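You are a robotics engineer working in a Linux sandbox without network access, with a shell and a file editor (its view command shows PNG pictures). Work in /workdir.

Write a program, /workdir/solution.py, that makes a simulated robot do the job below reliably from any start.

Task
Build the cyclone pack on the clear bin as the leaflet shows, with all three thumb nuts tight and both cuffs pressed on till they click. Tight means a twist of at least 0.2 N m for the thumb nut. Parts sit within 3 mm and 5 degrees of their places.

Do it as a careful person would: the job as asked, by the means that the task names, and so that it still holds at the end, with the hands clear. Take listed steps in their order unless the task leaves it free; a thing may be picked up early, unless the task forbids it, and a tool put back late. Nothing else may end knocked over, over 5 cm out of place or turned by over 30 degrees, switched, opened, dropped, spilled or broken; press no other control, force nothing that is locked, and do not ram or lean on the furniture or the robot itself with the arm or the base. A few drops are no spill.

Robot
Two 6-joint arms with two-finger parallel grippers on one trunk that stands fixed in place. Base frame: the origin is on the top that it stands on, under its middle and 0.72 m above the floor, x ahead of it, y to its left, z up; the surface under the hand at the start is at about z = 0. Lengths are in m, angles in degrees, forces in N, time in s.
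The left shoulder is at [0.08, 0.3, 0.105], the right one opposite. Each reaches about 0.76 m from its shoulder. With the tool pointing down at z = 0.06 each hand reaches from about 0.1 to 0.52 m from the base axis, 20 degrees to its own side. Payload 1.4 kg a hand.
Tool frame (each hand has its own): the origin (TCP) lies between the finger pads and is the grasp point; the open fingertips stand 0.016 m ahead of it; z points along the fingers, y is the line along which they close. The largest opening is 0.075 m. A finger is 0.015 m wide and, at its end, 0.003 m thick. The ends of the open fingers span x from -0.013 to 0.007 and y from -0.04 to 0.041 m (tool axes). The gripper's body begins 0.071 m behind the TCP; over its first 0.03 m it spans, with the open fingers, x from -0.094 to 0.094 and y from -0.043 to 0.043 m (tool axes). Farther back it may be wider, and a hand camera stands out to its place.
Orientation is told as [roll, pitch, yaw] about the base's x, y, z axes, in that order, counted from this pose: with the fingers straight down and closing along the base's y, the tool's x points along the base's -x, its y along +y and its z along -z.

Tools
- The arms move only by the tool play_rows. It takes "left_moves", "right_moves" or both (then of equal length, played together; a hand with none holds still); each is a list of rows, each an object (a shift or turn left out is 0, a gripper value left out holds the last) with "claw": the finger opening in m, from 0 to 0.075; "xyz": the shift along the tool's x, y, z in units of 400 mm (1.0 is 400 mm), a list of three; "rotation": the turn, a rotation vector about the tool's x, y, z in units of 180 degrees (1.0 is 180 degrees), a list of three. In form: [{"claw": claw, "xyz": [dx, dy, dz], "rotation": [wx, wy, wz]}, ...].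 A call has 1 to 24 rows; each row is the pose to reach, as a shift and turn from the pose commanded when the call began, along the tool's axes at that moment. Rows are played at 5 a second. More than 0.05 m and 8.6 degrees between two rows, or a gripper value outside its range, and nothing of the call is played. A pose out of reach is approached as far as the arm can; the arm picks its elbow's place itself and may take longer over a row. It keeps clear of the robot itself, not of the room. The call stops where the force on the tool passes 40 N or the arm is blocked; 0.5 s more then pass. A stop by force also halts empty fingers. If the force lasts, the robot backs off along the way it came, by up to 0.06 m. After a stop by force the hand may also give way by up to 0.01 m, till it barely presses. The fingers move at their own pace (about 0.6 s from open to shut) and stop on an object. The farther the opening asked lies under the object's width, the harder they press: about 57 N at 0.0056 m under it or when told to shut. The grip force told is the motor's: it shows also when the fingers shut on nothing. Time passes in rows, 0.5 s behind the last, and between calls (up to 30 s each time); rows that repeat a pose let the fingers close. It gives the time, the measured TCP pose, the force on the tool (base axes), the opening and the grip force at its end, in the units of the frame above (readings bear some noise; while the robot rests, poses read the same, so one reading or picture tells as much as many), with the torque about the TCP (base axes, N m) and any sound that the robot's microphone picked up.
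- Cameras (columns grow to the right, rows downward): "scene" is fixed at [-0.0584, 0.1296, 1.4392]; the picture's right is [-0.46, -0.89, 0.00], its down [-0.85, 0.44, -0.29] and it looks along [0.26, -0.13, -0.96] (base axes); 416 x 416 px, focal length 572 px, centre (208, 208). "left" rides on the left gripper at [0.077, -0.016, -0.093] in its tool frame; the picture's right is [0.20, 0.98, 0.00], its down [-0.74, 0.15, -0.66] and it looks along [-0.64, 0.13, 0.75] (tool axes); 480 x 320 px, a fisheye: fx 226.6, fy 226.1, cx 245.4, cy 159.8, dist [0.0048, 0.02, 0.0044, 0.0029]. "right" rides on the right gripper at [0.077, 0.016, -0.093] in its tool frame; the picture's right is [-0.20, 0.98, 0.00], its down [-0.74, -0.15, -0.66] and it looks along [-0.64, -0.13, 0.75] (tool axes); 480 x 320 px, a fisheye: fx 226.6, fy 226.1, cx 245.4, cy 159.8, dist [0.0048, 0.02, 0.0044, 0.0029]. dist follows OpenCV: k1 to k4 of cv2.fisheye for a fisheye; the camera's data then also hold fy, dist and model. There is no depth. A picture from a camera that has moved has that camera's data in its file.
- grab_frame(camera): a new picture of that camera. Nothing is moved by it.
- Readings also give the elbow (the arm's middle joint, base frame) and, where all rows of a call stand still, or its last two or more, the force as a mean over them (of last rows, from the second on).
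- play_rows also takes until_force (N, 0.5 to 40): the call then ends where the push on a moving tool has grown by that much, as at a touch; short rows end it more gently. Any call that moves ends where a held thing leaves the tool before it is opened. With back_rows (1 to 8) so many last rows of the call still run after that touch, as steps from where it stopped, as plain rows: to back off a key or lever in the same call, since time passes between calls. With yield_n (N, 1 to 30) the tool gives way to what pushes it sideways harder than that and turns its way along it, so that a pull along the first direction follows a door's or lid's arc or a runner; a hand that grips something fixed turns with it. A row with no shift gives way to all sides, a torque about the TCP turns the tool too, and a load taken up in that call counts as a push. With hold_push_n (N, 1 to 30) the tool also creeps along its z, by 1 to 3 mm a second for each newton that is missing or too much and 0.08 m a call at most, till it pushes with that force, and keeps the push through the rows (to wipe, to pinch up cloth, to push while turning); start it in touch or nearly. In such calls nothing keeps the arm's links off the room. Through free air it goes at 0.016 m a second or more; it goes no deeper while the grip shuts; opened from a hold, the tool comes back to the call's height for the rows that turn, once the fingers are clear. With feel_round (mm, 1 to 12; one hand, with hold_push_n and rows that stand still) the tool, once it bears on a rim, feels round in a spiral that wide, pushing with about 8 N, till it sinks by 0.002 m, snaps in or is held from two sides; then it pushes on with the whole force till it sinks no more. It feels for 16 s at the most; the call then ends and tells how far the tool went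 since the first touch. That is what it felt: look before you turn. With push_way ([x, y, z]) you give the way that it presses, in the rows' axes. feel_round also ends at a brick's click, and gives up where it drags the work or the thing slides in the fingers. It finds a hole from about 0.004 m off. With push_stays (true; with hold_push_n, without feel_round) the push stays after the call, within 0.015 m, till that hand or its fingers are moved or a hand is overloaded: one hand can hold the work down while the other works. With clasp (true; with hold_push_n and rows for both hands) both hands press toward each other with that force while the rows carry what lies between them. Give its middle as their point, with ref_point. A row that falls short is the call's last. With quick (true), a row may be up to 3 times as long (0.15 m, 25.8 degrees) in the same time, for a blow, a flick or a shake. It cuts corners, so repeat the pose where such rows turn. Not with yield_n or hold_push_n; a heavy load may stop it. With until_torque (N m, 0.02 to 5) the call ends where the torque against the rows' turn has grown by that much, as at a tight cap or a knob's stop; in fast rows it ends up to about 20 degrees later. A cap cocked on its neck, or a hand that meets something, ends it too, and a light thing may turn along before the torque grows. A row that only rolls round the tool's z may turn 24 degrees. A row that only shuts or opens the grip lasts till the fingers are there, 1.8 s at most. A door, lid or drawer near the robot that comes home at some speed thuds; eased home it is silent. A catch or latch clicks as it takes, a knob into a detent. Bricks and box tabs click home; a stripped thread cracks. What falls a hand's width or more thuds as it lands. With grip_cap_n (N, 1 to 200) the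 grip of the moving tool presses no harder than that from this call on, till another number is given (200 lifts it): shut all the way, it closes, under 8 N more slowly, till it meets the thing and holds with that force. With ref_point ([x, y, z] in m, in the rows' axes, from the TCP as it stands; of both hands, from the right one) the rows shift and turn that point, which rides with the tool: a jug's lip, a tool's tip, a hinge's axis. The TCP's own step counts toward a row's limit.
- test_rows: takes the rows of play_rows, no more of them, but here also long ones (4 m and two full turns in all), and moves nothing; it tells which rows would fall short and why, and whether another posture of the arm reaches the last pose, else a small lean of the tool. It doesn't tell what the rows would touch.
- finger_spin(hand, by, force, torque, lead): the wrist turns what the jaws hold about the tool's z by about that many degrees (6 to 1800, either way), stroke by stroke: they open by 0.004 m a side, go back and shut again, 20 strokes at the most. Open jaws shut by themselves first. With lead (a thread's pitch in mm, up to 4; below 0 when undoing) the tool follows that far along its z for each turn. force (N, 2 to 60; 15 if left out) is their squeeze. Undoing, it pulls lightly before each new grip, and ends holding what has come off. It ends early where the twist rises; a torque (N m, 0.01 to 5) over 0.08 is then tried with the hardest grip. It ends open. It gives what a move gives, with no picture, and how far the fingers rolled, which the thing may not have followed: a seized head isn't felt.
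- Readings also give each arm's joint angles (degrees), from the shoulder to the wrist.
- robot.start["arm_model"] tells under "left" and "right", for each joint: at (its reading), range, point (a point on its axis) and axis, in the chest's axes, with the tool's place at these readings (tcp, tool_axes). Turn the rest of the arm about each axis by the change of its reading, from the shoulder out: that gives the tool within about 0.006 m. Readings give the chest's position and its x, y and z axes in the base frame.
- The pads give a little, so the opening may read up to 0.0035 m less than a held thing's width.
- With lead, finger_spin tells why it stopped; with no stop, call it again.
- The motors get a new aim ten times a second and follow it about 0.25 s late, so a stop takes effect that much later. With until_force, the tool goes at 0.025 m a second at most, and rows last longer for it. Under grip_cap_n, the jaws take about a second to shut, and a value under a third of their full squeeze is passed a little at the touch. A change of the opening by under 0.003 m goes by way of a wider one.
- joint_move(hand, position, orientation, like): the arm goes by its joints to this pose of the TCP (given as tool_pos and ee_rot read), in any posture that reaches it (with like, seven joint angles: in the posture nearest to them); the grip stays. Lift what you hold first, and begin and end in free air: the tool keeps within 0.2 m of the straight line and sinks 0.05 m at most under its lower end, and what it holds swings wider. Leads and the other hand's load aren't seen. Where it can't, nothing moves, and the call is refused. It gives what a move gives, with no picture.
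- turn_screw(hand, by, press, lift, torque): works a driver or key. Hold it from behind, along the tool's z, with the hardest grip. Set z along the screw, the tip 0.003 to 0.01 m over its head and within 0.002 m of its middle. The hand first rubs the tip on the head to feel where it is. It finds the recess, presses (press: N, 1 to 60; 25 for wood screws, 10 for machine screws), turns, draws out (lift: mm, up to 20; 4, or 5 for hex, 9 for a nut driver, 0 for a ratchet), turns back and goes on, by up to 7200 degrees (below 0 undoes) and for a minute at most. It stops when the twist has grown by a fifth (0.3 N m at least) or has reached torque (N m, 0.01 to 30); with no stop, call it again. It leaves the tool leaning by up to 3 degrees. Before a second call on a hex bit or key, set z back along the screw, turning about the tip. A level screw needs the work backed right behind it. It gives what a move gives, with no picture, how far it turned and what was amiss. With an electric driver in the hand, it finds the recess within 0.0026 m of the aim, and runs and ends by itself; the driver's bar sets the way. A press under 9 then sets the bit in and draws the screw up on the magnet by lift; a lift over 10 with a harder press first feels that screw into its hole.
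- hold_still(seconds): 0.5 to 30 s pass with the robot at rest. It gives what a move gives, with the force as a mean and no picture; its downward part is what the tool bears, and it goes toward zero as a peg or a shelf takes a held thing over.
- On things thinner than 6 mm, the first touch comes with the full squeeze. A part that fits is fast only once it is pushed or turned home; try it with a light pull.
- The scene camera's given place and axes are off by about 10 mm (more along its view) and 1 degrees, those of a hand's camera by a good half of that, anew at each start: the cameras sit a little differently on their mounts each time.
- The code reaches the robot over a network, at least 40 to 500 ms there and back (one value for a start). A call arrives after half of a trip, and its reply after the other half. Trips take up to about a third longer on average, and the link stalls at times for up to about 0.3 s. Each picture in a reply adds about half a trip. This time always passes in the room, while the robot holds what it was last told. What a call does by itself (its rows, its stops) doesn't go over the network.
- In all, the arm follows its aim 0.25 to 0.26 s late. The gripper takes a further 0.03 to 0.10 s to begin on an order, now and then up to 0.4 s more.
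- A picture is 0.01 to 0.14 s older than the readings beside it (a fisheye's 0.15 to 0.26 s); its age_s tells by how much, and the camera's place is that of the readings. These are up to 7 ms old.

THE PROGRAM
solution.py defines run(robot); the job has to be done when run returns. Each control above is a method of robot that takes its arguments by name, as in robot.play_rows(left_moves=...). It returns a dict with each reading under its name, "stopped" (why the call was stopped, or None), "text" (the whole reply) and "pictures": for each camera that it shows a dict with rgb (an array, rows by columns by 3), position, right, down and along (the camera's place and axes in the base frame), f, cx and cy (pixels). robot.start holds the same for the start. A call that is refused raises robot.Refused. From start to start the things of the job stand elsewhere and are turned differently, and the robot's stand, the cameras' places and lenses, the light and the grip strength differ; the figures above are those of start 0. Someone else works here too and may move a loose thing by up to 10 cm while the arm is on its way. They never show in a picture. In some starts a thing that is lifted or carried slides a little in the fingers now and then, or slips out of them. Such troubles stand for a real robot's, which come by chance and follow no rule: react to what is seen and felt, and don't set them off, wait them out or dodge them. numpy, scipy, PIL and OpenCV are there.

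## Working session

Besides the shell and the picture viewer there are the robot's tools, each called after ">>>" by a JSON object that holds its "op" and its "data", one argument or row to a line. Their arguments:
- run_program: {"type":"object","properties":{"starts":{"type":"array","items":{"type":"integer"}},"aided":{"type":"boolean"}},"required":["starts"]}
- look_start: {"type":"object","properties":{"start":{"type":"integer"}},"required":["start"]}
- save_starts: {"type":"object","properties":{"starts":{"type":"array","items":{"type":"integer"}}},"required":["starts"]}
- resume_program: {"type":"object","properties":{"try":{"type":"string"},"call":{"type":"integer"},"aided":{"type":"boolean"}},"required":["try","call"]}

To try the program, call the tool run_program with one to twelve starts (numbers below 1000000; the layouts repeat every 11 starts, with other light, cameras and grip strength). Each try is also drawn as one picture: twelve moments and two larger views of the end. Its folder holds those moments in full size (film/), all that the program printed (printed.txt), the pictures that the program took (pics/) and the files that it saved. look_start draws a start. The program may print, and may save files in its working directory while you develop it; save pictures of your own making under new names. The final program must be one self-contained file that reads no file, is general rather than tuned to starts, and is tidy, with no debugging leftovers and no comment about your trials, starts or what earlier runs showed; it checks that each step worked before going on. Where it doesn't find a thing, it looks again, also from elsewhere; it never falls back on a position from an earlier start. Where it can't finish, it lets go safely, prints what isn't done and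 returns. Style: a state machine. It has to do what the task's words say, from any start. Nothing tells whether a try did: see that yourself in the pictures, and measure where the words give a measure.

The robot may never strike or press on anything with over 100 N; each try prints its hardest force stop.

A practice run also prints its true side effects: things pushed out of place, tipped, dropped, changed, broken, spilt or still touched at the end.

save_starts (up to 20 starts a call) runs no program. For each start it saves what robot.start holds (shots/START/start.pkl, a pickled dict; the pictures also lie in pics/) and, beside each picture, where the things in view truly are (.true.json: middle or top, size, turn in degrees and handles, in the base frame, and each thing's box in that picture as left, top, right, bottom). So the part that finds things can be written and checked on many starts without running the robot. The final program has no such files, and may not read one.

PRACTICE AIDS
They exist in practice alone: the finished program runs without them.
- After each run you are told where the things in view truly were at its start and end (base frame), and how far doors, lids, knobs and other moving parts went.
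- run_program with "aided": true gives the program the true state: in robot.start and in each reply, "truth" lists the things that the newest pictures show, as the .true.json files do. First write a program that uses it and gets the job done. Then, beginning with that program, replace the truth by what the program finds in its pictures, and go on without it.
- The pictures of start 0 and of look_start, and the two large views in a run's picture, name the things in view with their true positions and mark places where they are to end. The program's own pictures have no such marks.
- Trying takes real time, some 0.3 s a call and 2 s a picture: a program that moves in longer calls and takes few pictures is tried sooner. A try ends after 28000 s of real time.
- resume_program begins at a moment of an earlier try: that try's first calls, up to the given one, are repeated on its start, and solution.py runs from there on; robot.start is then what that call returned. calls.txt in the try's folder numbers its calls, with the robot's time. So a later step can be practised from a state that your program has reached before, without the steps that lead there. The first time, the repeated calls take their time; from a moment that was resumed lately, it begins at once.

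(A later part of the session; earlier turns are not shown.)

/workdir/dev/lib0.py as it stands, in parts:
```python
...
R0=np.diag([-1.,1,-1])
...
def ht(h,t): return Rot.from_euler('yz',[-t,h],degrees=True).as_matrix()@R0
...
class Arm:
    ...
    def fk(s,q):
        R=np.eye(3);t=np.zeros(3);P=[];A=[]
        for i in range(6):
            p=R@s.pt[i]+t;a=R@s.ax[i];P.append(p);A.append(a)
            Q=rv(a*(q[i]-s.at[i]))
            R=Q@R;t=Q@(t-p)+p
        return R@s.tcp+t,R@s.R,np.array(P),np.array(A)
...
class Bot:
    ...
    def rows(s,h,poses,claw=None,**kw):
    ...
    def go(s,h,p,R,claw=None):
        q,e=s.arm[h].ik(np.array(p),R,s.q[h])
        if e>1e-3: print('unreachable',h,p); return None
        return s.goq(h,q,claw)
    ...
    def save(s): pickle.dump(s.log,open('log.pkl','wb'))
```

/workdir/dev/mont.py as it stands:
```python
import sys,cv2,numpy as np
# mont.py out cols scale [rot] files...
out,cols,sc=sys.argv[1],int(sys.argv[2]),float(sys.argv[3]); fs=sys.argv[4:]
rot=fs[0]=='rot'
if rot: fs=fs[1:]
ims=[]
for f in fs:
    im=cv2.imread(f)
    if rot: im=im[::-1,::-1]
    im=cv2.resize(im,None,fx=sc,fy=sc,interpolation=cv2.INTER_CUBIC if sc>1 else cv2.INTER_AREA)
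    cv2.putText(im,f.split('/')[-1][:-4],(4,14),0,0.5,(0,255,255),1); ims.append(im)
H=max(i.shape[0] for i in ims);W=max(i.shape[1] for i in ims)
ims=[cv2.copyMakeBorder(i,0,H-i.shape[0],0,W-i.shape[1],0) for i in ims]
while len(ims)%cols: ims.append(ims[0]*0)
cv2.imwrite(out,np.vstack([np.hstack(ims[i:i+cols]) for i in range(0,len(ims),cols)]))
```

```bash
cd /workdir; cat dev/dv.py dev/lib0.py dev/e2.py dev/shapes0.py dev/c9.py
```

```text
import os,glob,pickle,sys
os.environ['OPENBLAS_NUM_THREADS']='1'
for f in sorted(glob.glob('/workdir/src/*.py')): exec(compile(open(f).read(),f,'exec'),globals())
np.set_printoptions(suppress=True,linewidth=200)
def oldviews(path,chains=None):
    log=pickle.load(open(path,'rb'));st=log[0][2]
    chains=chains or {h:Chain(st['arm_model'][h],np.array(st['chest position'])) for h in HANDS}
    V=[];last=st;dr={h:np.zeros(6) for h in HANDS}
    for k,c,r in log:
        if k!='pic':
            for h in HANDS:
                d=read_joints(r,h)-read_joints(last,h); dr[h]=np.where(abs(d)>0.004,np.sign(d),dr[h])
            last=r;continue
        if c!='scene': V.append(View(r['pictures'][c],c,chains[c],read_joints(last,c),dr[c],last[c+'_opening'])); V[-1].tool=read_pose(last,c)
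    return st,chains,V
def oldmasks(V):
    masks={}
    for h in HANDS:
        g=np.array([cv2.cvtColor(v.rgb,cv2.COLOR_RGB2GRAY) for v in V if v.hand==h])
        masks[h]=cv2.erode((np.percentile(g,85,axis=0)>95).astype(np.uint8),np.ones((9,9),np.uint8))
    return masks
class Crop:
    """upright pinhole crop around a point"""
    def __init__(s,v,c,half,n=400):
        s.v=v;s.c=np.array(c,float);e=v.T[:3,3];s.D=norm(s.c-e);z=(s.c-e)/s.D;x=np.cross(z,UP);x/=norm(x);y=np.cross(z,x)
        s.R=np.c_[x,y,z];s.n=n;s.k=n/2/half
        g=(np.arange(n)-n/2+0.5)/s.k;P=s.c+g[None,:,None]*x+g[:,None,None]*y
        uv=v.project(P).astype(np.float32);s.im=cv2.remap(v.rgb[:,:,::-1],uv[...,0],uv[...,1],cv2.INTER_CUBIC)
        s.el=np.degrees(np.arcsin(-z[2]))
    def px(s,P):
        X=(np.asarray(P)-s.v.T[:3,3])@s.R;return X[...,:2]/X[...,2:]*s.D*s.k+s.n/2-0.5
    def dots(s,P,col=(0,255,0),r=0):
        for u in s.px(P).reshape(-1,2):
            if abs(u).max()<5000: cv2.circle(s.im,(int(round(u[0])),int(round(u[1]))),r,col,-1)
    def gamma(s,g): s.im=(255*(s.im/255.)**g).astype(np.uint8)
    def text(s,t): cv2.putText(s.im,t,(3,14),0,0.45,(0,255,255),1)
def sheet(ims,cols,out='/workdir/v/a.png'):
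    ims=list(ims);H=max(i.shape[0] for i in ims);W=max(i.shape[1] for i in ims)
    ims=[cv2.copyMakeBorder(i,0,H-i.shape[0],0,W-i.shape[1],0) for i in ims]
    while len(ims)%cols: ims.append(ims[0]*0)
    cv2.imwrite(out,np.vstack([np.hstack(ims[i:i+cols]) for i in range(0,len(ims),cols)]))
import numpy as np, pickle, time
from scipy.spatial.transform import Rotation as Rot
R0=np.diag([-1.,1,-1])
JI=[0,1,3,4,5,6]
def rpy(r,p,y): return Rot.from_euler('xyz',[r,p,y],degrees=True).as_matrix()@R0
def ht(h,t): return Rot.from_euler('yz',[-t,h],degrees=True).as_matrix()@R0
def rv(v):
    a=np.sqrt(v@v)
    if a<1e-12: return np.eye(3)
    x,y,z=v/a;K=np.array([[0,-z,y],[z,0,-x],[-y,x,0]]);return np.eye(3)+np.sin(a)*K+(1-np.cos(a))*K@K
def lg(R): return Rot.from_matrix(R).as_rotvec()
class Arm:
    def __init__(s,m,chest):
        s.at=np.radians(np.array(m['at'])[JI]); s.rng=np.radians(np.array(m['range'])[JI])
        s.pt=np.array(m['point'])[JI]+chest; ax=np.array(m['axis'])[JI]; s.ax=ax/np.linalg.norm(ax,axis=1)[:,None]
        s.tcp=np.array(m['tcp'])+chest; s.R=Rot.from_matrix(np.array(m['tool_axes']).T).as_matrix()
    def fk(s,q):
        R=np.eye(3);t=np.zeros(3);P=[];A=[]
        for i in range(6):
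            p=R@s.pt[i]+t;a=R@s.ax[i];P.append(p);A.append(a)
            Q=rv(a*(q[i]-s.at[i]))
            R=Q@R;t=Q@(t-p)+p
        return R@s.tcp+t,R@s.R,np.array(P),np.array(A)
    def ik(s,p,R,q=None,m=3):
        q=s.at.copy() if q is None else q.copy(); m=np.radians(m)
        for it in range(60):
            pp,RR,P,A=s.fk(q)
            e=np.r_[p-pp,0.2*lg(R@RR.T)]
            if np.linalg.norm(e)<1e-6: break
            J=np.vstack([np.cross(A,pp-P).T,0.2*A.T])
            d=J.T@np.linalg.solve(J@J.T+1e-5*np.eye(6),e)
            d*=min(1,0.3/np.abs(d).max())
            q=np.clip(q+d,s.rng[:,0]+m,s.rng[:,1]-m)
        return q,np.linalg.norm(e)
class Bot:
    def __init__(s,robot):
        s.r=robot; st=robot.start; s.last=st; s.log=[('start',None,{k:v for k,v in st.items()})]
        s.arm={h:Arm(st['arm_model'][h],np.array(st['chest position'])) for h in ('left','right')}
        s.cmd={h:(np.array(st[h+'_tool_pos']),rpy(*st[h+'_ee_rot'])) for h in ('left','right')}
        s.q={h:np.radians(np.array(st[h+'_joint angles'])[JI]) for h in ('left','right')}
    def rows(s,h,poses,claw=None,**kw):
        for i in range(0,len(poses),24):
            p0,Ra=s.cmd[h]; ch=poses[i:i+24]
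            rows=[{'xyz':list(Ra.T@(p-p0)/0.4),'rotation':list(lg(Ra.T@R)/np.pi)} for p,R in ch]
            if claw is not None:
                for r in rows: r['claw']=claw
            r=s.r.play_rows(**{h+'_moves':rows},**kw); s.cmd[h]=ch[-1]; s.last=r
            s.log.append(('move',(h,ch[-1]),dict(r)))
            if r['stopped']: print('STOP',r['stopped']); break
        return r
    def goq(s,h,q,claw=None):
        a=s.arm[h]; q0=s.q[h]
        for n in range(1,200):
            ps=[a.fk(q0+(q-q0)*k/n)[:2] for k in range(0,n+1)]
            if all(np.linalg.norm(u[0]-v[0])<0.04 and np.linalg.norm(lg(u[1].T@v[1]))<0.13 for u,v in zip(ps,ps[1:])): break
        s.q[h]=q
        return s.rows(h,ps[1:],claw)
    def go(s,h,p,R,claw=None):
        q,e=s.arm[h].ik(np.array(p),R,s.q[h])
        if e>1e-3: print('unreachable',h,p); return None
        return s.goq(h,q,claw)
    def grab(s,c):
        r=s.r.grab_frame(camera=c); s.log.append(('pic',c,dict(r))); return r
    def save(s): pickle.dump(s.log,open('log.pkl','wb'))
def handpts(sg):
    P=[[x,y,0.016] for x in(-0.013,0.007) for y in (-0.04,0.04)]+[[x,y,z] for x in (-0.094,-0.04,0.01) for y in (-0.05,0,0.05) for z in (-0.071,-0.1)]+[[-0.05,y,-0.025] for y in (-0.045,0.045)]
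    P+=[[0.077+x,-0.016*sg+y,-0.093+z] for x in (-0.015,0.015) for y in (-0.015,0.015) for z in (-0.015,0.015)]+[[0.03,0,-0.11],[-0.044,0,-0.15],[-0.09,0,-0.17]]
    return np.array(P)
def run(robot):
    b=Bot(robot); rng=np.random.default_rng(1)
    T=[(t['name'],np.array(t['centre']),t['size']) for t in robot.start['truth']]
    T+=[('green',np.array([0.247,0.003,0.014]),[0.033,0.033,0.028]),('yellow',np.array([0.195,-0.305,0.014]),[0.033,0.033,0.028]),('inlet',np.array([0.305,0.0,0.03]),[0.04,0.04,0.06]),('bin',np.array([0.385,0,0.065]),[0.15,0.15,0.135]),('rack',np.array([0.29,-0.15,0.02]),[0.14,0.14,0.04]),('pole',np.array([0,0,0.2]),[0.12,0.12,0.8]),('b',np.array([0.06,0.3,0.1]),[0.14,0.14,0.4]),('b',np.array([0.06,-0.3,0.1]),[0.14,0.14,0.4])]
    C=np.array([t[1] for t in T]);RR=np.array([t[2][0]/2 for t in T])+0.03;H=np.array([t[1][2]+t[2][2]/2 for t in T])+0.022
    def free(p,R,sg):
        P=p+handpts(sg)@R.T
        if P[:,2].min()<0.03 or ((P[:,0]>0.56)&(P[:,1]>-0.15)).any(): return False
        return not ((np.linalg.norm(P[:,None,:2]-C[None,:,:2],axis=2)<RR)&(P[:,2:]<H)).any()
    seen=set()
    for h,sg in (('left',1),('right',-1)):
        a=b.arm[h]
        b.go(h,[0.3,0.3*sg,0.2],ht(0,25)); home=b.q[h].copy()
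        for name,c,size in T[:-4]:
            if name in seen or (c[1]>=0)!=(sg>0): continue
            seen.add(name)
            for lo,hi in ((5,28),(35,55),(62,90)):
                cand=[]
                for k in range(6000):
                    hd=rng.uniform(-180,180); t=rng.uniform(-40,65); R=ht(hd,t)
                    d=np.array([-0.64,0.13*sg,0.75])+rng.uniform(0,0.55)*np.array([0.74,0,0.66]); d=R@d/np.linalg.norm(d)
                    if not lo<np.degrees(np.arcsin(-d[2]))<hi: continue
                    D=rng.uniform(max(0.07,size[0]*1.0),0.22); p=c-d*D-R@np.array([0.077,-0.016*sg,-0.093])
                    if free(p,R,sg): cand.append((D,p,R,hd))
                cand.sort(key=lambda x:x[0])
                for D,p,R,hd in cand[:150]:
                    az=np.degrees(np.arctan2(p[1]-0.3*sg,p[0]-0.06)); j6=((hd-az+180)%360-180)*sg
                    if abs(j6)>125: continue
                    q,e=a.ik(p,R,np.radians([-az*sg,30,70,60,90,np.clip(j6,-110,110)]))
                    if e>1e-4 or q[1]<-0.7: continue
                    qu,e=a.ik(p+[0,0,0.07],R,q)
                    if e>1e-4: qu=q
                    if all(free(*a.fk(u+(v-u)*k)[:2],sg) for u,v in ((home,qu),(qu,q)) for k in np.linspace(0,1,25)):
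                        b.goq(h,qu);b.goq(h,q);time.sleep(0.3);b.grab(h);print(name,lo,round(D,3));b.goq(h,qu);b.goq(h,home);break
    # the hands look at each other
    b.go('left',[0.33,0.05,0.22],ht(-30,35))
    for p,hd,t in (([0.33,-0.12,0.24],80,45),([0.25,-0.1,0.24],60,45)):
        b.go('right',p,ht(hd,t));time.sleep(0.3);b.grab('right')
    for cl in (0.05,0.03,0.015,0.0):
        b.rows('left',[b.cmd['left']]*4,claw=cl);b.rows('right',[b.cmd['right']]*4,claw=cl);b.grab('left');b.grab('right')
    b.save()
import math
def ring(n,r,a0): return [(r*math.cos(math.radians(a0+360*k/n)),r*math.sin(math.radians(a0+360*k/n))) for k in range(n)]
def ears(p): return [(p['er']*math.cos(math.radians(a)),p['er']*math.sin(math.radians(a))) for a in (0,p['a1'],p['a2'])]
def tubeprof(ri,ro,z0,z1,show=True): return [(ri,z0),(ro,z0),(ro,z1),(ri,z1,1) if show else (ri,z1),(ri,z0)]
def hole(x,y,r,z0,z1): return (x,y,[(r+.01,z1),(r,z1),(r,z0),(r+.01,z0)])
M={}
M['tube']=(dict(rl=15,zf0=18,zf1=21,rf=24,ru=16,ri=13.5,h=78),lambda p:dict(solids=[(0,0,[(0,0),(p['rl'],0),(p['rl'],p['zf0']),(p['rf'],p['zf0']),(p['rf'],p['zf1']),(p['ru'],p['zf1']),(p['ru'],p['h']),(p['ri'],p['h'],1),(p['ri'],20),(0,20)])]))
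M['shroud']=(dict(r=28,h=52,ri=17.5,zi=50),lambda p:dict(solids=[(0,0,[(0,0),(p['r'],0),(p['r'],p['h']),(26,p['h']),(25.9,p['zi']),(p['ri'],p['zi'],1),(p['ri'],20),(0,20)])]))
M['cone']=(dict(rt=4,r1=10.5,z1=30,r=13,h=44,ri=10.5),lambda p:dict(solids=[(0,0,[(0,0),(p['rt'],0),(p['r1'],p['z1']),(p['r'],p['z1']),(p['r'],p['h']),(p['ri'],p['h'],1),(2,3),(0,3)])]))
M['sleeve']=(dict(r=28.5,ri=23,h=31),lambda p:dict(solids=[(0,0,tubeprof(p['ri'],p['r'],0,p['h']))]))
M['filter']=(dict(r=22.3,ri=16.5,h=32),lambda p:dict(solids=[(0,0,tubeprof(p['ri'],p['r'],0,p['h']))]))
M['green']=(dict(r=16,rt=15,ri=11.5,h=28),lambda p:dict(solids=[(0,0,[(p['ri'],0),(p['r'],0),(p['r'],p['h']-3),(p['rt'],p['h']),(p['ri'],p['h'],1),(p['ri'],0)])]))
M['yellow']=M['green']
M['nut']=(dict(r=12.5,h=14,rb=5,hb=15),lambda p:dict(solids=[(0,0,[(0,0),(p['r'],0),(p['r'],p['h']),(p['rb']+0.5,p['h']),(p['rb'],p['hb'],1),(0,p['hb'])])]))
def plate(p,z0,z1,e0,e1,hub):
    H=ring(6,p['hr'],p['ha'])
    return dict(solids=[(0,0,[(0,z0),(p['R'],z0),(p['R'],z1)]+hub)]+[(x,y,tubeprof(p['eh'],p['eo'],e0,e1,False)) for x,y in ears(p)]+[hole(x,y,p['hh'],z0,z1) for x,y in H if p['hh']>0],holes=[(x,y,p['hh']) for x,y in H if p['hh']>0])
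E=dict(er=69,a1=120,a2=240)
M['carrier']=(dict(E,R=53,t=3,hr=36,ha=0,hh=10.5,eo=7.5,eh=3.6,e1=19,rp=6.5,h=43),lambda p:plate(p,0,p['t'],0,p['e1'],[(p['rp'],p['t']),(p['rp'],p['h']),(0,p['h'])]))
M['gasket']=(dict(E,R=53,t=2.5,hr=36,ha=0,hh=6,eo=7.5,eh=3.6,rp=11,ri=8,h=15),lambda p:plate(p,0,p['t'],0,p['t'],[(p['rp'],p['t']),(p['rp'],p['h']),(p['ri'],p['h'],1),(p['ri'],1),(0,1)]))
M['plate']=(dict(E,R=53,z0=13,z1=16,hr=36,ha=0,hh=3,eo=7.5,eh=3.6,rp=15.5,ri=12.5,h=36),lambda p:plate(p,p['z0'],p['z1'],p['z0'],p['z1'],[(p['rp'],p['z1']),(p['rp'],p['h']),(p['ri'],p['h'],1),(p['ri'],17),(0,17)]))
M['lid']=(dict(E,R=53,t=3,eo=7.5,eh=3.6,rd=33,zd=33,rd2=30,zd2=37,rn=16,zn=50,rp=10.5,ri=8,h=60),lambda p:plate(dict(p,hr=1,ha=0,hh=0),0,p['t'],0,p['t'],[(p['rd'],p['t']),(p['rd'],p['zd']),(p['rd2'],p['zd2']),(p['rn'],p['zd2']),(p['rn'],p['zn']),(p['rp'],p['zn']),(p['rp'],p['h']),(p['ri'],p['h'],1),(p['ri'],40),(0,40)]))
E['er']=70
for n in ('carrier','gasket','plate','lid'): M[n][0]['er']=70
M['cone'][0].update(rt=3.4,r=11.8,ri=9.2)
def binshape(p):
    a=p['a'];sq=[(a,a),(-a,a),(-a,-a),(a,-a)]
    S=[(0,0,tubeprof(p['ri'],p['ro'],p['zr0'],p['zr1'],False)),(0,0,[(0,p['zf']),(p['rp'],p['zf']),(p['rp'],p['zp'],1),(0,p['zp'])]),
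       (0,0,[(p['rg'],p['zb']),(p['rg'],p['zg'],1),(p['rf'],p['zg']),(p['rf'],p['zf'],1),(0,p['zf'])]),
       (-p['xi'],0,[(0,p['zi0']),(p['rb'],p['zi0']),(p['rb'],p['zi1']),(p['rs'],p['zi1'],1),(p['rs'],p['zs']),(0,p['zs'])])]
    S+=[(x,y,[(0,p['zl']),(p['rl'],p['zl']),(p['rl'],p['zr1']),(p['rt'],p['zr1']),(p['rt'],p['zt']),(0,p['zt'])]) for x,y in ears(p)]
    L=[((*u,p['zb']),(*v,p['zb'])) for u,v in zip(sq,sq[1:]+sq[:1])]
    return dict(solids=S,lines=L)
M['bin']=(dict(E,a=71,zb=8,ri=50,ro=54,zr0=100,zr1=104,zf=16,rp=9.5,zp=27.5,rg=57,zg=18,rf=51,xi=81,zi0=35,rb=15,zi1=63,rs=10,zs=73,zl=94,rl=8,rt=2.5,zt=146),binshape)
from dv import *
from scipy.optimize import least_squares
st,V,O,P=pickle.load(open('dev/v3.pkl','rb'))
import copy
for h in HANDS:
  W=[v for v in V if v.hand==h];c0=Chain(st['arm_model'][h],np.array(st['chest position']))
  tau=[c0.weight_torque(v.q) for v in W];fk=[inverse(c0.forward(v.q))@v.read for v in W]
  for name,use in [('off mount sag play',[0,0,0]),('+base',[1,0,0]),('+links',[0,1,0]),('+base links',[1,1,0]),('+base links axes',[1,1,1]),('+axes',[0,0,1])]:
    def f(x,full=False):
        c=copy.copy(c0);d=np.cumsum(x[30:48].reshape(6,3),0);c.points=c0.points+np.vstack([np.zeros(3),d[:5]]);c.tool=shifted(c0.tool,d[4])
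        c.axes=np.array([turn(w)@a for w,a in zip(x[48:66].reshape(6,3),c0.axes)])
        B=pose(c0.points[0]+x[24:27],turn(x[27:30]))@pose(-c0.points[0]);Mo=pose(x[6:9],turn(x[9:12]))
        out=np.array([gap(B@c.forward(v.q+x[:6]+x[12:18]*t-x[18:24]*v.drift)@k@Mo,v.T) for v,t,k in zip(W,tau,fk)])
        if full: return out*[1e3,1e3,1e3,57.3,57.3,57.3]
        s=np.r_[[0.05]*6,[0.007]*3,[0.01]*3,[0.005]*6,[0.003]*6,[0.01*use[0]]*6,[0.002*use[1]]*18,[0.005*use[2]]*18]+1e-7
        return np.r_[(out/np.r_[[0.0005]*3,[0.002]*3]).ravel(),x/s]
    x=least_squares(f,np.zeros(66),x_scale=0.01,method='lm').x;r=f(x,True)
    print(h,name,'rms',np.sqrt((r**2).mean(0)).round(2),'\n   off',np.degrees(x[:6]).round(2),'mount',(x[6:9]*1e3).round(1),np.degrees(x[9:12]).round(2),'sag',np.degrees(x[13:17]).round(2),'play',np.degrees(x[18:24]).round(2))
    if use[0]: print('   base',(x[24:27]*1e3).round(1),np.degrees(x[27:30]).round(2))
    if use[1]: print('   links',(x[30:45]*1e3).round(1))
    if use[2]: print('   axes',np.degrees(x[48:66]).round(2))
```

View /workdir/start0/pics/000_scene.png

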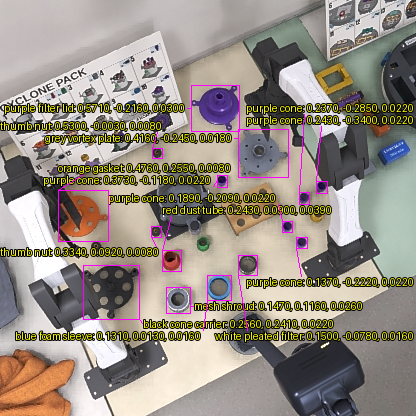

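```bash
cd /workdir; ls runs/005_start0 runs/005_start0/film | head -40; ls v pics; cat dev/e1.py dev/shapefit.py dev/gba.py; python3 - <<'E'
import pickle
log=pickle.load(open('runs/005_start0/log.pkl','rb'))
st=log[0][2]
print(st['arm_model']['left'])
print(st['text'][:1500] if 'text' in st else st.keys())
for k,c,r in log[1:3]:
    print(k, r['text'])
print(st['truth'])
E
```

```text
runs/005_start0:
calls.txt
film
film.png
log.pkl
pics
printed.txt
solution.py

runs/005_start0/film:
00_0s.png
01_19s.png
02_44s.png
03_64s.png
04_87s.png
05_115s.png
06_140s.png
07_182s.png
08_216s.png
09_257s.png
10_328s.png
11_367s.png
pics:

v:
a.png
b.png
def run(robot):
    b=Bot(robot)
    rng=np.random.default_rng(1)
    for h,sg in (('left',1),('right',-1)):
        a=b.arm[h]
        b.go(h,[0.33,0.3*sg,0.2],ht(0,25))
        home=b.q[h].copy()
        n=0
        while n<22:
            hd=rng.uniform(-170,80)*sg; t=rng.uniform(-30,35)
            R=ht(hd,t)
            tgt=np.array([0.38,0,0.05])+rng.normal(size=3)*[0.02,0.02,0]
            d=np.array([-0.64,0.13*sg,0.75]); d=d+rng.uniform(0,0.55)*np.array([0.74,0,0.66]); d/=np.linalg.norm(d)
            cam=tgt-R@d*rng.uniform(0.17,0.3)
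            p=cam-R@np.array([0.077,-0.016*sg,-0.093])
            if min(p[2],cam[2])<0.17: continue
            q,e=a.ik(p,R,np.radians([40,40,60,70,90,np.clip(hd*sg+42,-110,110)]))
            if e>1e-4: continue
            if min(a.fk(b.q[h]+(q-b.q[h])*k)[0][2] for k in np.linspace(0,1,12))<0.168: continue
            b.goq(h,q); time.sleep(0.3); b.grab(h); n+=1
        b.goq(h,home)
    b.save()
from dv import *
from scipy.spatial import cKDTree
def shapefit(mk,p0,items,fixed=(),iters=6,yaw=False,sig=2.0,zsig=0.005,others=None):
    """items: list of [T, views]"""
    p=dict(p0);keys=[k for k in p if k not in fixed and p[k]!=0 or k=='ha']
    keys=[k for k in keys if k not in fixed]
    dof=[0,1,2]+([5] if yaw else [])
    for it in range(iters):
        sh=Shape(**mk(p));shs=[Shape(**mk(dict(p,**{k:p[k]+0.03}))) for k in keys]
        n=len(keys)+len(dof)*len(items);H=np.zeros((n,n));g=np.zeros(n);W=[];width=max(0.7,2.0-0.4*it)
        for m,item in enumerate(items):
            T,vs=item
            for v in vs:
                tr=Trace(v,sh,T,reach=4 if it<2 else 2.5)
                if len(tr.points)<6: continue
                miss,w=tr.match(np.zeros(len(tr.points)),width);J=np.zeros((len(w),n));eye=apply(inverse(T),v.T[:3,3])
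                for k,s in enumerate(shs):
                    P,_=s.edges(eye);d,i=cKDTree(P).query(tr.points)
                    J[:,k]=np.where(d<0.2*MM,((v.project(apply(T,P[i]))-tr.pixels)*tr.normals).sum(1)/0.03,0)
                for k,a in enumerate(dof): J[:,len(keys)+m*len(dof)+k]=tr.moved(nudged(T,np.eye(6)[a]*1e-5))*1e5
                H+=J.T@(J*w[:,None]);g+=J.T@(w*miss);W.append(w)
        H[np.arange(len(keys)),np.arange(len(keys))]+=1/sig**2+1
        for m in range(len(items)):
            k=len(keys)+m*len(dof)+2;H[k,k]+=1/zsig**2;g[k]-=items[m][0][2,3]/zsig**2
        d=np.linalg.solve(H+1e-6*np.eye(n),g)*1.3
        for k,x in zip(keys,d): p[k]=round(p[k]+float(np.clip(x,-2,2)),2)
        for m,item in enumerate(items):
            s=np.zeros(6);s[dof]=d[len(keys)+m*len(dof):][:len(dof)];item[0]=nudged(item[0],s)
    return p,np.concatenate(W).mean()
def overlay(v,sh,T,half=None,n=330,g=0.7,others=(),c=None):
    c=Crop(v,apply(T,[0,0,sh.height/2]) if c is None else c,half or max(sh.radius,sh.height/2)*1.25+0.002,n);c.gamma(g)
    tr=Trace(v,sh,T,others,reach=2.5)
    if len(tr.points):
        miss,w=tr.match(np.zeros(len(tr.points)),0.7);P=apply(T,tr.points)
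        c.dots(P[w>0.3],(0,255,0),1);c.dots(P[w<=0.3],(0,0,255),1)
    return c.im
from shapefit import *
from shapes0 import *
def viewfit(v,bodies,spread,reach,T0):
    for span,widths in ((reach,(0.6*reach,0.4*reach,1.2)),(2.5,(1.2,0.9,0.7))):
        trs=[]
        for k,(sh,T) in enumerate(bodies):
            d=apply(inverse(v.T),T[:3,3])
            if d[2]<0.02 or norm(d)>0.55: continue
            tr=Trace(v,sh,T,bodies[:k]+bodies[k+1:],span)
            if len(tr.points)>5: trs.append((tr,apply(T,tr.points)))
        Tv=v.T;J=[]
        for a in range(6):
            v.T=nudged(Tv,np.eye(6)[a]*1e-5);J.append(np.concatenate([((v.project(P)-t.pixels)*t.normals).sum(1) for t,P in trs])*1e5)
        J=np.array(J).T;x=np.zeros(6);b=np.cumsum([len(P) for _,P in trs])[:-1];x0=gap(T0,Tv)
        for w_ in np.repeat(widths,2):
            miss,w=map(np.concatenate,zip(*[t.match(m,w_) for (t,_),m in zip(trs,np.split(J@x,b))]))
            x+=np.linalg.solve(J.T@(J*w[:,None])*0.3+np.diag(spread**-2),J.T@(w*miss)*0.3-(x+x0)/spread**2)
        v.T=nudged(Tv,x)
    return w.mean(),len(w)
if __name__=='__main__':
    st,V,O,P=pickle.load(open('dev/v2.pkl','rb'));T0=[v.T for v in V]
    for n in ('gasket','plate','bin','green','yellow'): P[n]=dict(M[n][0])
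    for n in ('carrier','gasket','plate','lid'): P[n].update(R=56,er=70,eo=8,eh=3.2)
    for n in ('carrier','gasket','plate'): P[n].update(ha=30,hr=38)
    P['carrier'].update(t=4,hh=11.3);P['gasket'].update(t=3,rp=12,ri=8);P['plate'].update(z0=12,z1=16,rp=16);P['lid'].update(zd=33)
    P['bin'].update(a=75,zb=6,ri=53,ro=56,rg=60,zg=17,rf=53,zf=13,rp=11.3,rb=16,rs=11,zi0=33,rl=8,rt=3);P['green'].update(h=38,r=16,rt=15);P['yellow'].update(r=16,rt=14,ri=11)
    for o in O:
        if o[0]=='gasket': o[1]=pose(o[1][:3,3],yaw_turn(0))
        if o[0]=='plate': o[1]=pose(o[1][:3,3],yaw_turn(0))
    for o,t in zip(O,st['truth']):
        if max(t['size'])<0.1: o[1]=pose(t['centre'][:2]+[0])
    def good(c,rad,n):
        out=[(norm(v.T[:3,3]-c),v) for v in V if (sample(v.clear,v.project(c+np.array([[0,0,0],[rad,0,0],[-rad,0,0],[0,rad,0],[0,-rad,0]])*0.7))>200).sum()>=4]
        return [v for _,v in sorted(out,key=lambda x:x[0])[:n]]
    for it in range(4):
        for n in M:
            sh=Shape(**M[n][1](P[n]));os_=[o for o in O if o[0]==n];items=[[o[1],good(apply(o[1],[0,0,sh.height/2]),sh.radius,24 if n=='bin' else 12)] for o in os_]
            fixed=['a1','a2','ha','rt' if n=='bin' else '']+(['h'] if n in ('tube','shroud','cone','carrier','lid','plate') else [])+(['h','hb'] if n=='nut' and it<2 else [])
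            if it==0 and sh.radius<0.05: continue
            P[n],q=shapefit(M[n][1],P[n],items,yaw=sh.radius>0.05,iters=5,fixed=fixed,zsig=1e-5)
            for o,i in zip(os_,items):
                if it>1 or sh.radius>0.05 or n in('green','yellow'): o[1]=i[0]
            if it==3: print(n,round(q,2),P[n],[(T[:3,3]*1e3).round(1) for T,_ in items],round(yaw_of(items[0][0]),1),flush=True)
        SH={n:Shape(**M[n][1](P[n])) for n in M};bodies=[(SH[n],T) for n,T in O]
        Q=[viewfit(v,bodies,np.array([0.004]*3+[0.015]*3),6 if it<2 else 3,T) for v,T in zip(V,T0)];print(it,np.mean([q for q,_ in Q]),flush=True)
    ims=[]
    for n in M:
        T=[T for k,T in O if k==n][0];vs=good(apply(T,[0,0,SH[n].height/2]),SH[n].radius,3);ims+=[overlay(v,SH[n],T,n=400) for v in (vs[:3:2] if n in('plate','bin','green') else vs[:1] if n in ('carrier','gasket') else vs[1:2] if n in ('yellow','cone','nut','shroud') else [])]
    sheet(ims,4)
    for v in V: v.gradient=None
    pickle.dump((st,V,O,P),open('dev/v3.pkl','wb'))
{'at': [0.39, 25.1, 0.0, 75.76, 80.06, 89.64, 0.35], 'range': [[-148.0, 173.0], [-88.0, 118.0], [0.0, 0.0], [2.0, 175.0], [-88.0, 88.0], [2.0, 178.0], [-118.0, 118.0]], 'point': [[0.06, 0.3, -0.0409], [0.08, 0.2998, 0.0], [0.08, 0.2998, 0.0], [0.192, 0.2991, 0.2391], [0.4439, 0.2974, 0.2519], [0.4822, 0.2971, 0.1772], [0.4421, 0.2972, 0.1426]], 'axis': [[0.0, 0.0, -1.0], [0.0068, 1.0, 0.0], [0.0, 0.0, 0.0], [0.0068, 1.0, 0.0], [0.0068, 1.0, 0.0], [0.9998, -0.0068, -0.0161], [0.0161, 0.0061, 0.9999]], 'slides': [False, False, False, False, False, False, False], 'tcp': [0.396, 0.2964, 0.0123], 'tool_axes': [[-0.9999, 0.0008, 0.0161], [0.0007, 1.0, -0.0061], [-0.0161, -0.0061, -0.9999]]}
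time: 0.0
left_tool_pos: [0.396, 0.2965, 0.1174]
left_ee_rot: [-0.4, 0.9, 0.0]
left_force: [0.6, -0.1, -0.4]
left_moment: [0.02, -0.01, -0.04]
left_opening: 0.0748
left_gripper_force: 0.0
left_joint angles: [0.4, 25.1, 0.0, 75.8, 80.1, 89.6, 0.3]
left_elbow: [0.1949, 0.2974, 0.3446]
right_tool_pos: [0.397, -0.2965, 0.1219]
right_ee_rot: [0.4, 1.3, 0.0]
right_force: [0.0, 0.2, 0.5]
right_moment: [0.03, -0.04, -0.01]
right_opening: 0.0749
right_gripper_force: 0.0
right_joint angles: [0.4, 25.8, 0.0, 73.7, 81.8, 89.6, 0.3]
right_elbow: [0.1965, -0.2967, 0.3411]
chest position: [-0.0, 0.0001, 0.1049]
chest axes: [[1.0, 0.0, 0.0], [0.0, 1.0, 0.0], [0.0, 0.0, 1.0]]
move time: 1.4
left_tool_pos: [0.3002, 0.2989, 0.1987]
left_ee_rot: [0.0, -25.1, 0.0]
left_force: [1.7, -0.5, 2.8]
left_moment: [0.03, 0.08, 0.0]
left_opening: 0.0748
left_gripper_force: 0.0
left_joint angles: [0.3, -17.9, 0.0, 103.5, 69.4, 90.2, 0.3]
left_elbow: [0.0003, 0.2997, 0.3543]
right_tool_pos: [0.397, -0.2963, 0.1219]
right_ee_rot: [0.4, 1.3, 0.1]
right_force: [0.0, -0.2, 0.7]
right_moment: [0.04, -0.02, 0.04]
right_opening: 0.0749
right_gripper_force: 0.0
right_joint angles: [0.4, 25.8, 0.0, 73.7, 81.8, 89.6, 0.3]
right_elbow: [0.1965, -0.2967, 0.3411]
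left joints allow a turn about the tool's z of: [130.0, -130.0]
chest position: [-0.0, 0.0001, 0.1049]
chest axes: [[1.0, 0.0, 0.0], [0.0, 1.0, 0.0], [0.0, 0.0, 1.0]]
move time: 6.8
left_tool_pos: [0.255, 0.1335, 0.1146]
left_ee_rot: [0.0, -55.5, -109.7]
left_force: [2.4, -0.8, 1.2]
left_moment: [0.07, 0.07, -0.01]
left_opening: 0.0748
left_gripper_force: 0.1
left_joint angles: [14.7, -3.7, 0.0, 118.9, 72.1, 34.9, -98.9]
left_elbow: [0.0613, 0.297, 0.3695]
right_tool_pos: [0.397, -0.2964, 0.1219]
right_ee_rot: [0.4, 1.3, 0.1]
right_force: [0.9, -0.1, 0.0]
right_moment: [-0.04, 0.01, -0.02]
right_opening: 0.0749
right_gripper_force: 0.2
right_joint angles: [0.4, 25.8, 0.0, 73.7, 81.8, 89.6, 0.3]
right_elbow: [0.1965, -0.2967, 0.3411]
left joints allow a turn about the tool's z of: [10.0, -230.0]
chest position: [-0.0, 0.0001, 0.1049]
chest axes: [[1.0, 0.0, 0.0], [0.0, 1.0, 0.0], [0.0, 0.0, 1.0]]
[{'name': 'red dust tube', 'centre': [0.243, 0.09, 0.039], 'size': [0.048, 0.048, 0.078], 'yaw': -56.0, 'tilt': 0, 'foot_top_z': [0.0, 0.078]}, {'name': 'mesh shroud', 'centre': [0.147, 0.116, 0.026], 'size': [0.056, 0.056, 0.052], 'yaw': 93.0, 'tilt': 0, 'foot_top_z': [0.0, 0.052]}, {'name': 'black cone carrier', 'centre': [0.256, 0.241, 0.022], 'size': [0.138, 0.135, 0.043], 'yaw': -174.0, 'tilt': 0, 'foot_top_z': [0.0, 0.043]}, {'name': 'purple cone', 'centre': [0.373, -0.118, 0.022], 'size': [0.026, 0.026, 0.044], 'yaw': 17.0, 'tilt': 0, 'foot_top_z': [0.0, 0.044]}, {'name': 'purple cone', 'centre': [0.137, -0.222, 0.022], 'size': [0.026, 0.026, 0.044], 'yaw': 64.0, 'tilt': 0, 'foot_top_z': [0.0, 0.044]}, {'name': 'purple cone', 'centre': [0.243, -0.34, 0.022], 'size': [0.026, 0.026, 0.044], 'yaw': 123.0, 'tilt': 0, 'foot_top_z': [0.0, 0.044]}, {'name': 'purple cone', 'centre':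 [0.189, -0.209, 0.022], 'size': [0.026, 0.026, 0.044], 'yaw': 9.0, 'tilt': 0, 'foot_top_z': [0.0, 0.044]}, {'name': 'purple cone', 'centre': [0.237, -0.285, 0.022], 'size': [0.026, 0.026, 0.044], 'yaw': 178.0, 'tilt': 0, 'foot_top_z': [0.0, 0.044]}, {'name': 'purple cone', 'centre': [0.487, -0.354, 0.022], 'size': [0.026, 0.026, 0.044], 'yaw': -19.0, 'tilt': 0, 'foot_top_z': [0.0, 0.044]}, {'name': 'orange gasket', 'centre': [0.476, 0.255, 0.008], 'size': [0.138, 0.135, 0.015], 'yaw': -90.0, 'tilt': 0, 'foot_top_z': [0.0, 0.015]}, {'name': 'grey vortex plate', 'centre': [0.416, -0.245, 0.018], 'size': [0.138, 0.135, 0.036], 'yaw': -90.0, 'tilt': 0, 'foot_top_z': [0.0, 0.036]}, {'name': 'white pleated filter', 'centre': [0.15, -0.078, 0.016], 'size': [0.045, 0.043, 0.032], 'yaw': 153.0, 'tilt': 0, 'foot_top_z': [0.0, 0.032]}, {'name': 'blue foam sleeve', 'centre': [0.131, 0.013, 0.016], 'size': [0.058, 0.055, 0.031], 'yaw': 73.0, 'tilt': 0, 'foot_top_z': [0.0, 0.031]}, {'name': 'purple filter lid', 'centre': [0.571, -0.216, 0.03], 'size': [0.138, 0.134, 0.06], 'yaw': 86.0, 'tilt': 0, 'foot_top_z': [0.0, 0.06]}, {'name': 'thumb nut', 'centre': [0.334, 0.092, 0.008], 'size': [0.026, 0.026, 0.015], 'yaw': 107.0, 'tilt': 0, 'foot_top_z': [0.0, 0.015]}, {'name': 'thumb nut', 'centre': [0.53, -0.003, 0.008], 'size': [0.026, 0.026, 0.015], 'yaw': -124.0, 'tilt': 0, 'foot_top_z': [0.0, 0.015]}]
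```

```bash
cd /workdir; ls runs/005_start0/pics | tail -20; ls runs/004_start0/pics | head; python3 dev/mont.py v/a.png 3 1 $(ls runs/004_start0/pics/*.png | sed -n '5p;9p;14p;20p;30p;36p') $(ls runs/005_start0/pics/*.png | tail -10 | sed -n '1p;4p;9p')
```

```text
215_right.json
215_right.png
217_right.json
217_right.png
220_left.json
220_left.png
221_right.json
221_right.png
224_left.json
224_left.png
225_right.json
225_right.png
228_left.json
228_left.png
229_right.json
229_right.png
233_left.json
233_left.png
234_right.json
234_right.png
000_left.json
000_left.png
000_right.json
000_right.png
000_scene.json
000_scene.png
003_left.json
003_left.png
006_left.json
006_left.png
```

View /workdir/v/a.png

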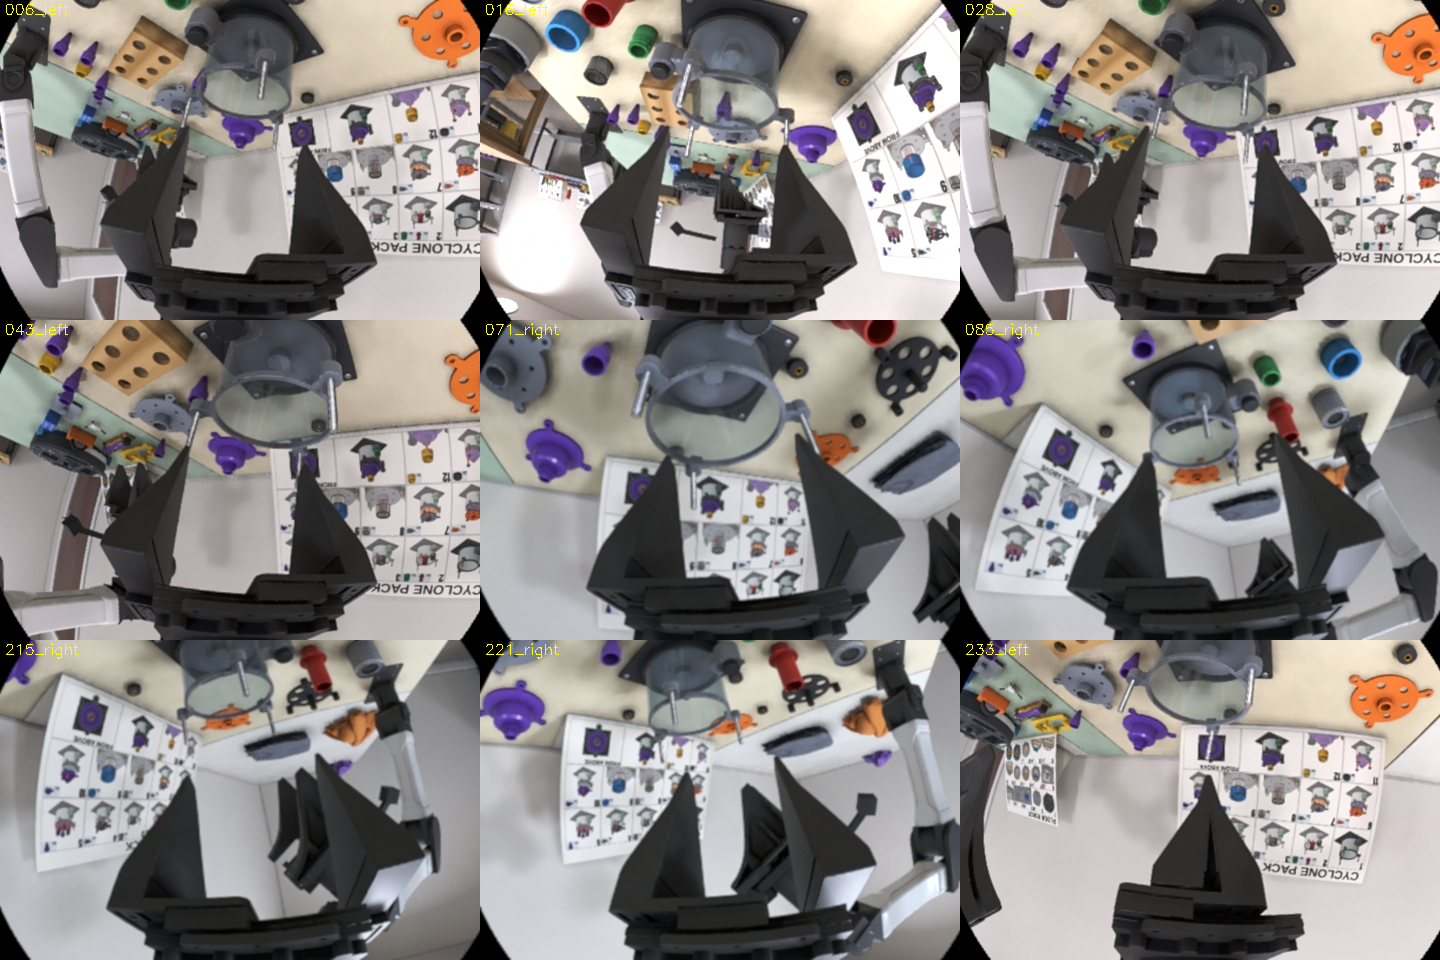

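```bash
cd /workdir; cat > dev/f1.py <<'E'
def run(robot):
    b=Bot(robot); rng=np.random.default_rng(1); a=b.arm['left']
    b.go('left',[0.33,0.3,0.2],ht(0,25))
    b.go('left',[0.36,0.03,0.2],ht(-40,30)); q0=b.q['left'].copy()
    def note(k,r): b.log.append((k,None,dict(r)))
    for k in range(3): note('hold',robot.hold_still(seconds=1.0))
    d=np.zeros(6)
    for k in range(70):
        if k%7==0: way=rng.choice([-1,1],6)*np.where(rng.random(6)<0.7,-np.sign(d+1e-9)*rng.choice([1],6),1); way=np.where(abs(d)>0.02,-np.sign(d),way)
        d=d+way*np.radians([0.2,0.2,0.2,0.4,0.4,0.4])*rng.uniform(0.5,1.5,6)
        b.rows('left',[a.fk(q0+d)[:2]]*(1 if k%2 else 3))
        if k%10==5: note('hold',robot.hold_still(seconds=2.0))
    for p,R in (([0.3,0.25,0.2],ht(0,25)),([0.3,0.25,0.205],ht(0,25)),([0.3,0.2,0.06],ht(-30,20)) if 0 else ([0.36,0.03,0.2],ht(-40,30))):
        e=Rot.from_matrix(R@R0).as_euler('xyz',degrees=True)
        r=robot.joint_move(hand='left',position=p,orientation=list(e)); print(r['text']); b.cmd['left']=(np.array(p),R); b.log.append(('move',('left',b.cmd['left']),dict(r)))
    # straight lines at several speeds
    for n in (2,5,20):
        for s in (1,-1):
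            p,R=b.cmd['left']; b.rows('left',[(p+np.array([0,0,0.03*s*(k+1)/n]),R) for k in range(n)])
    b.save()
E
cat dev/lib0.py dev/f1.py > solution.py
```

```text
(no output)
```

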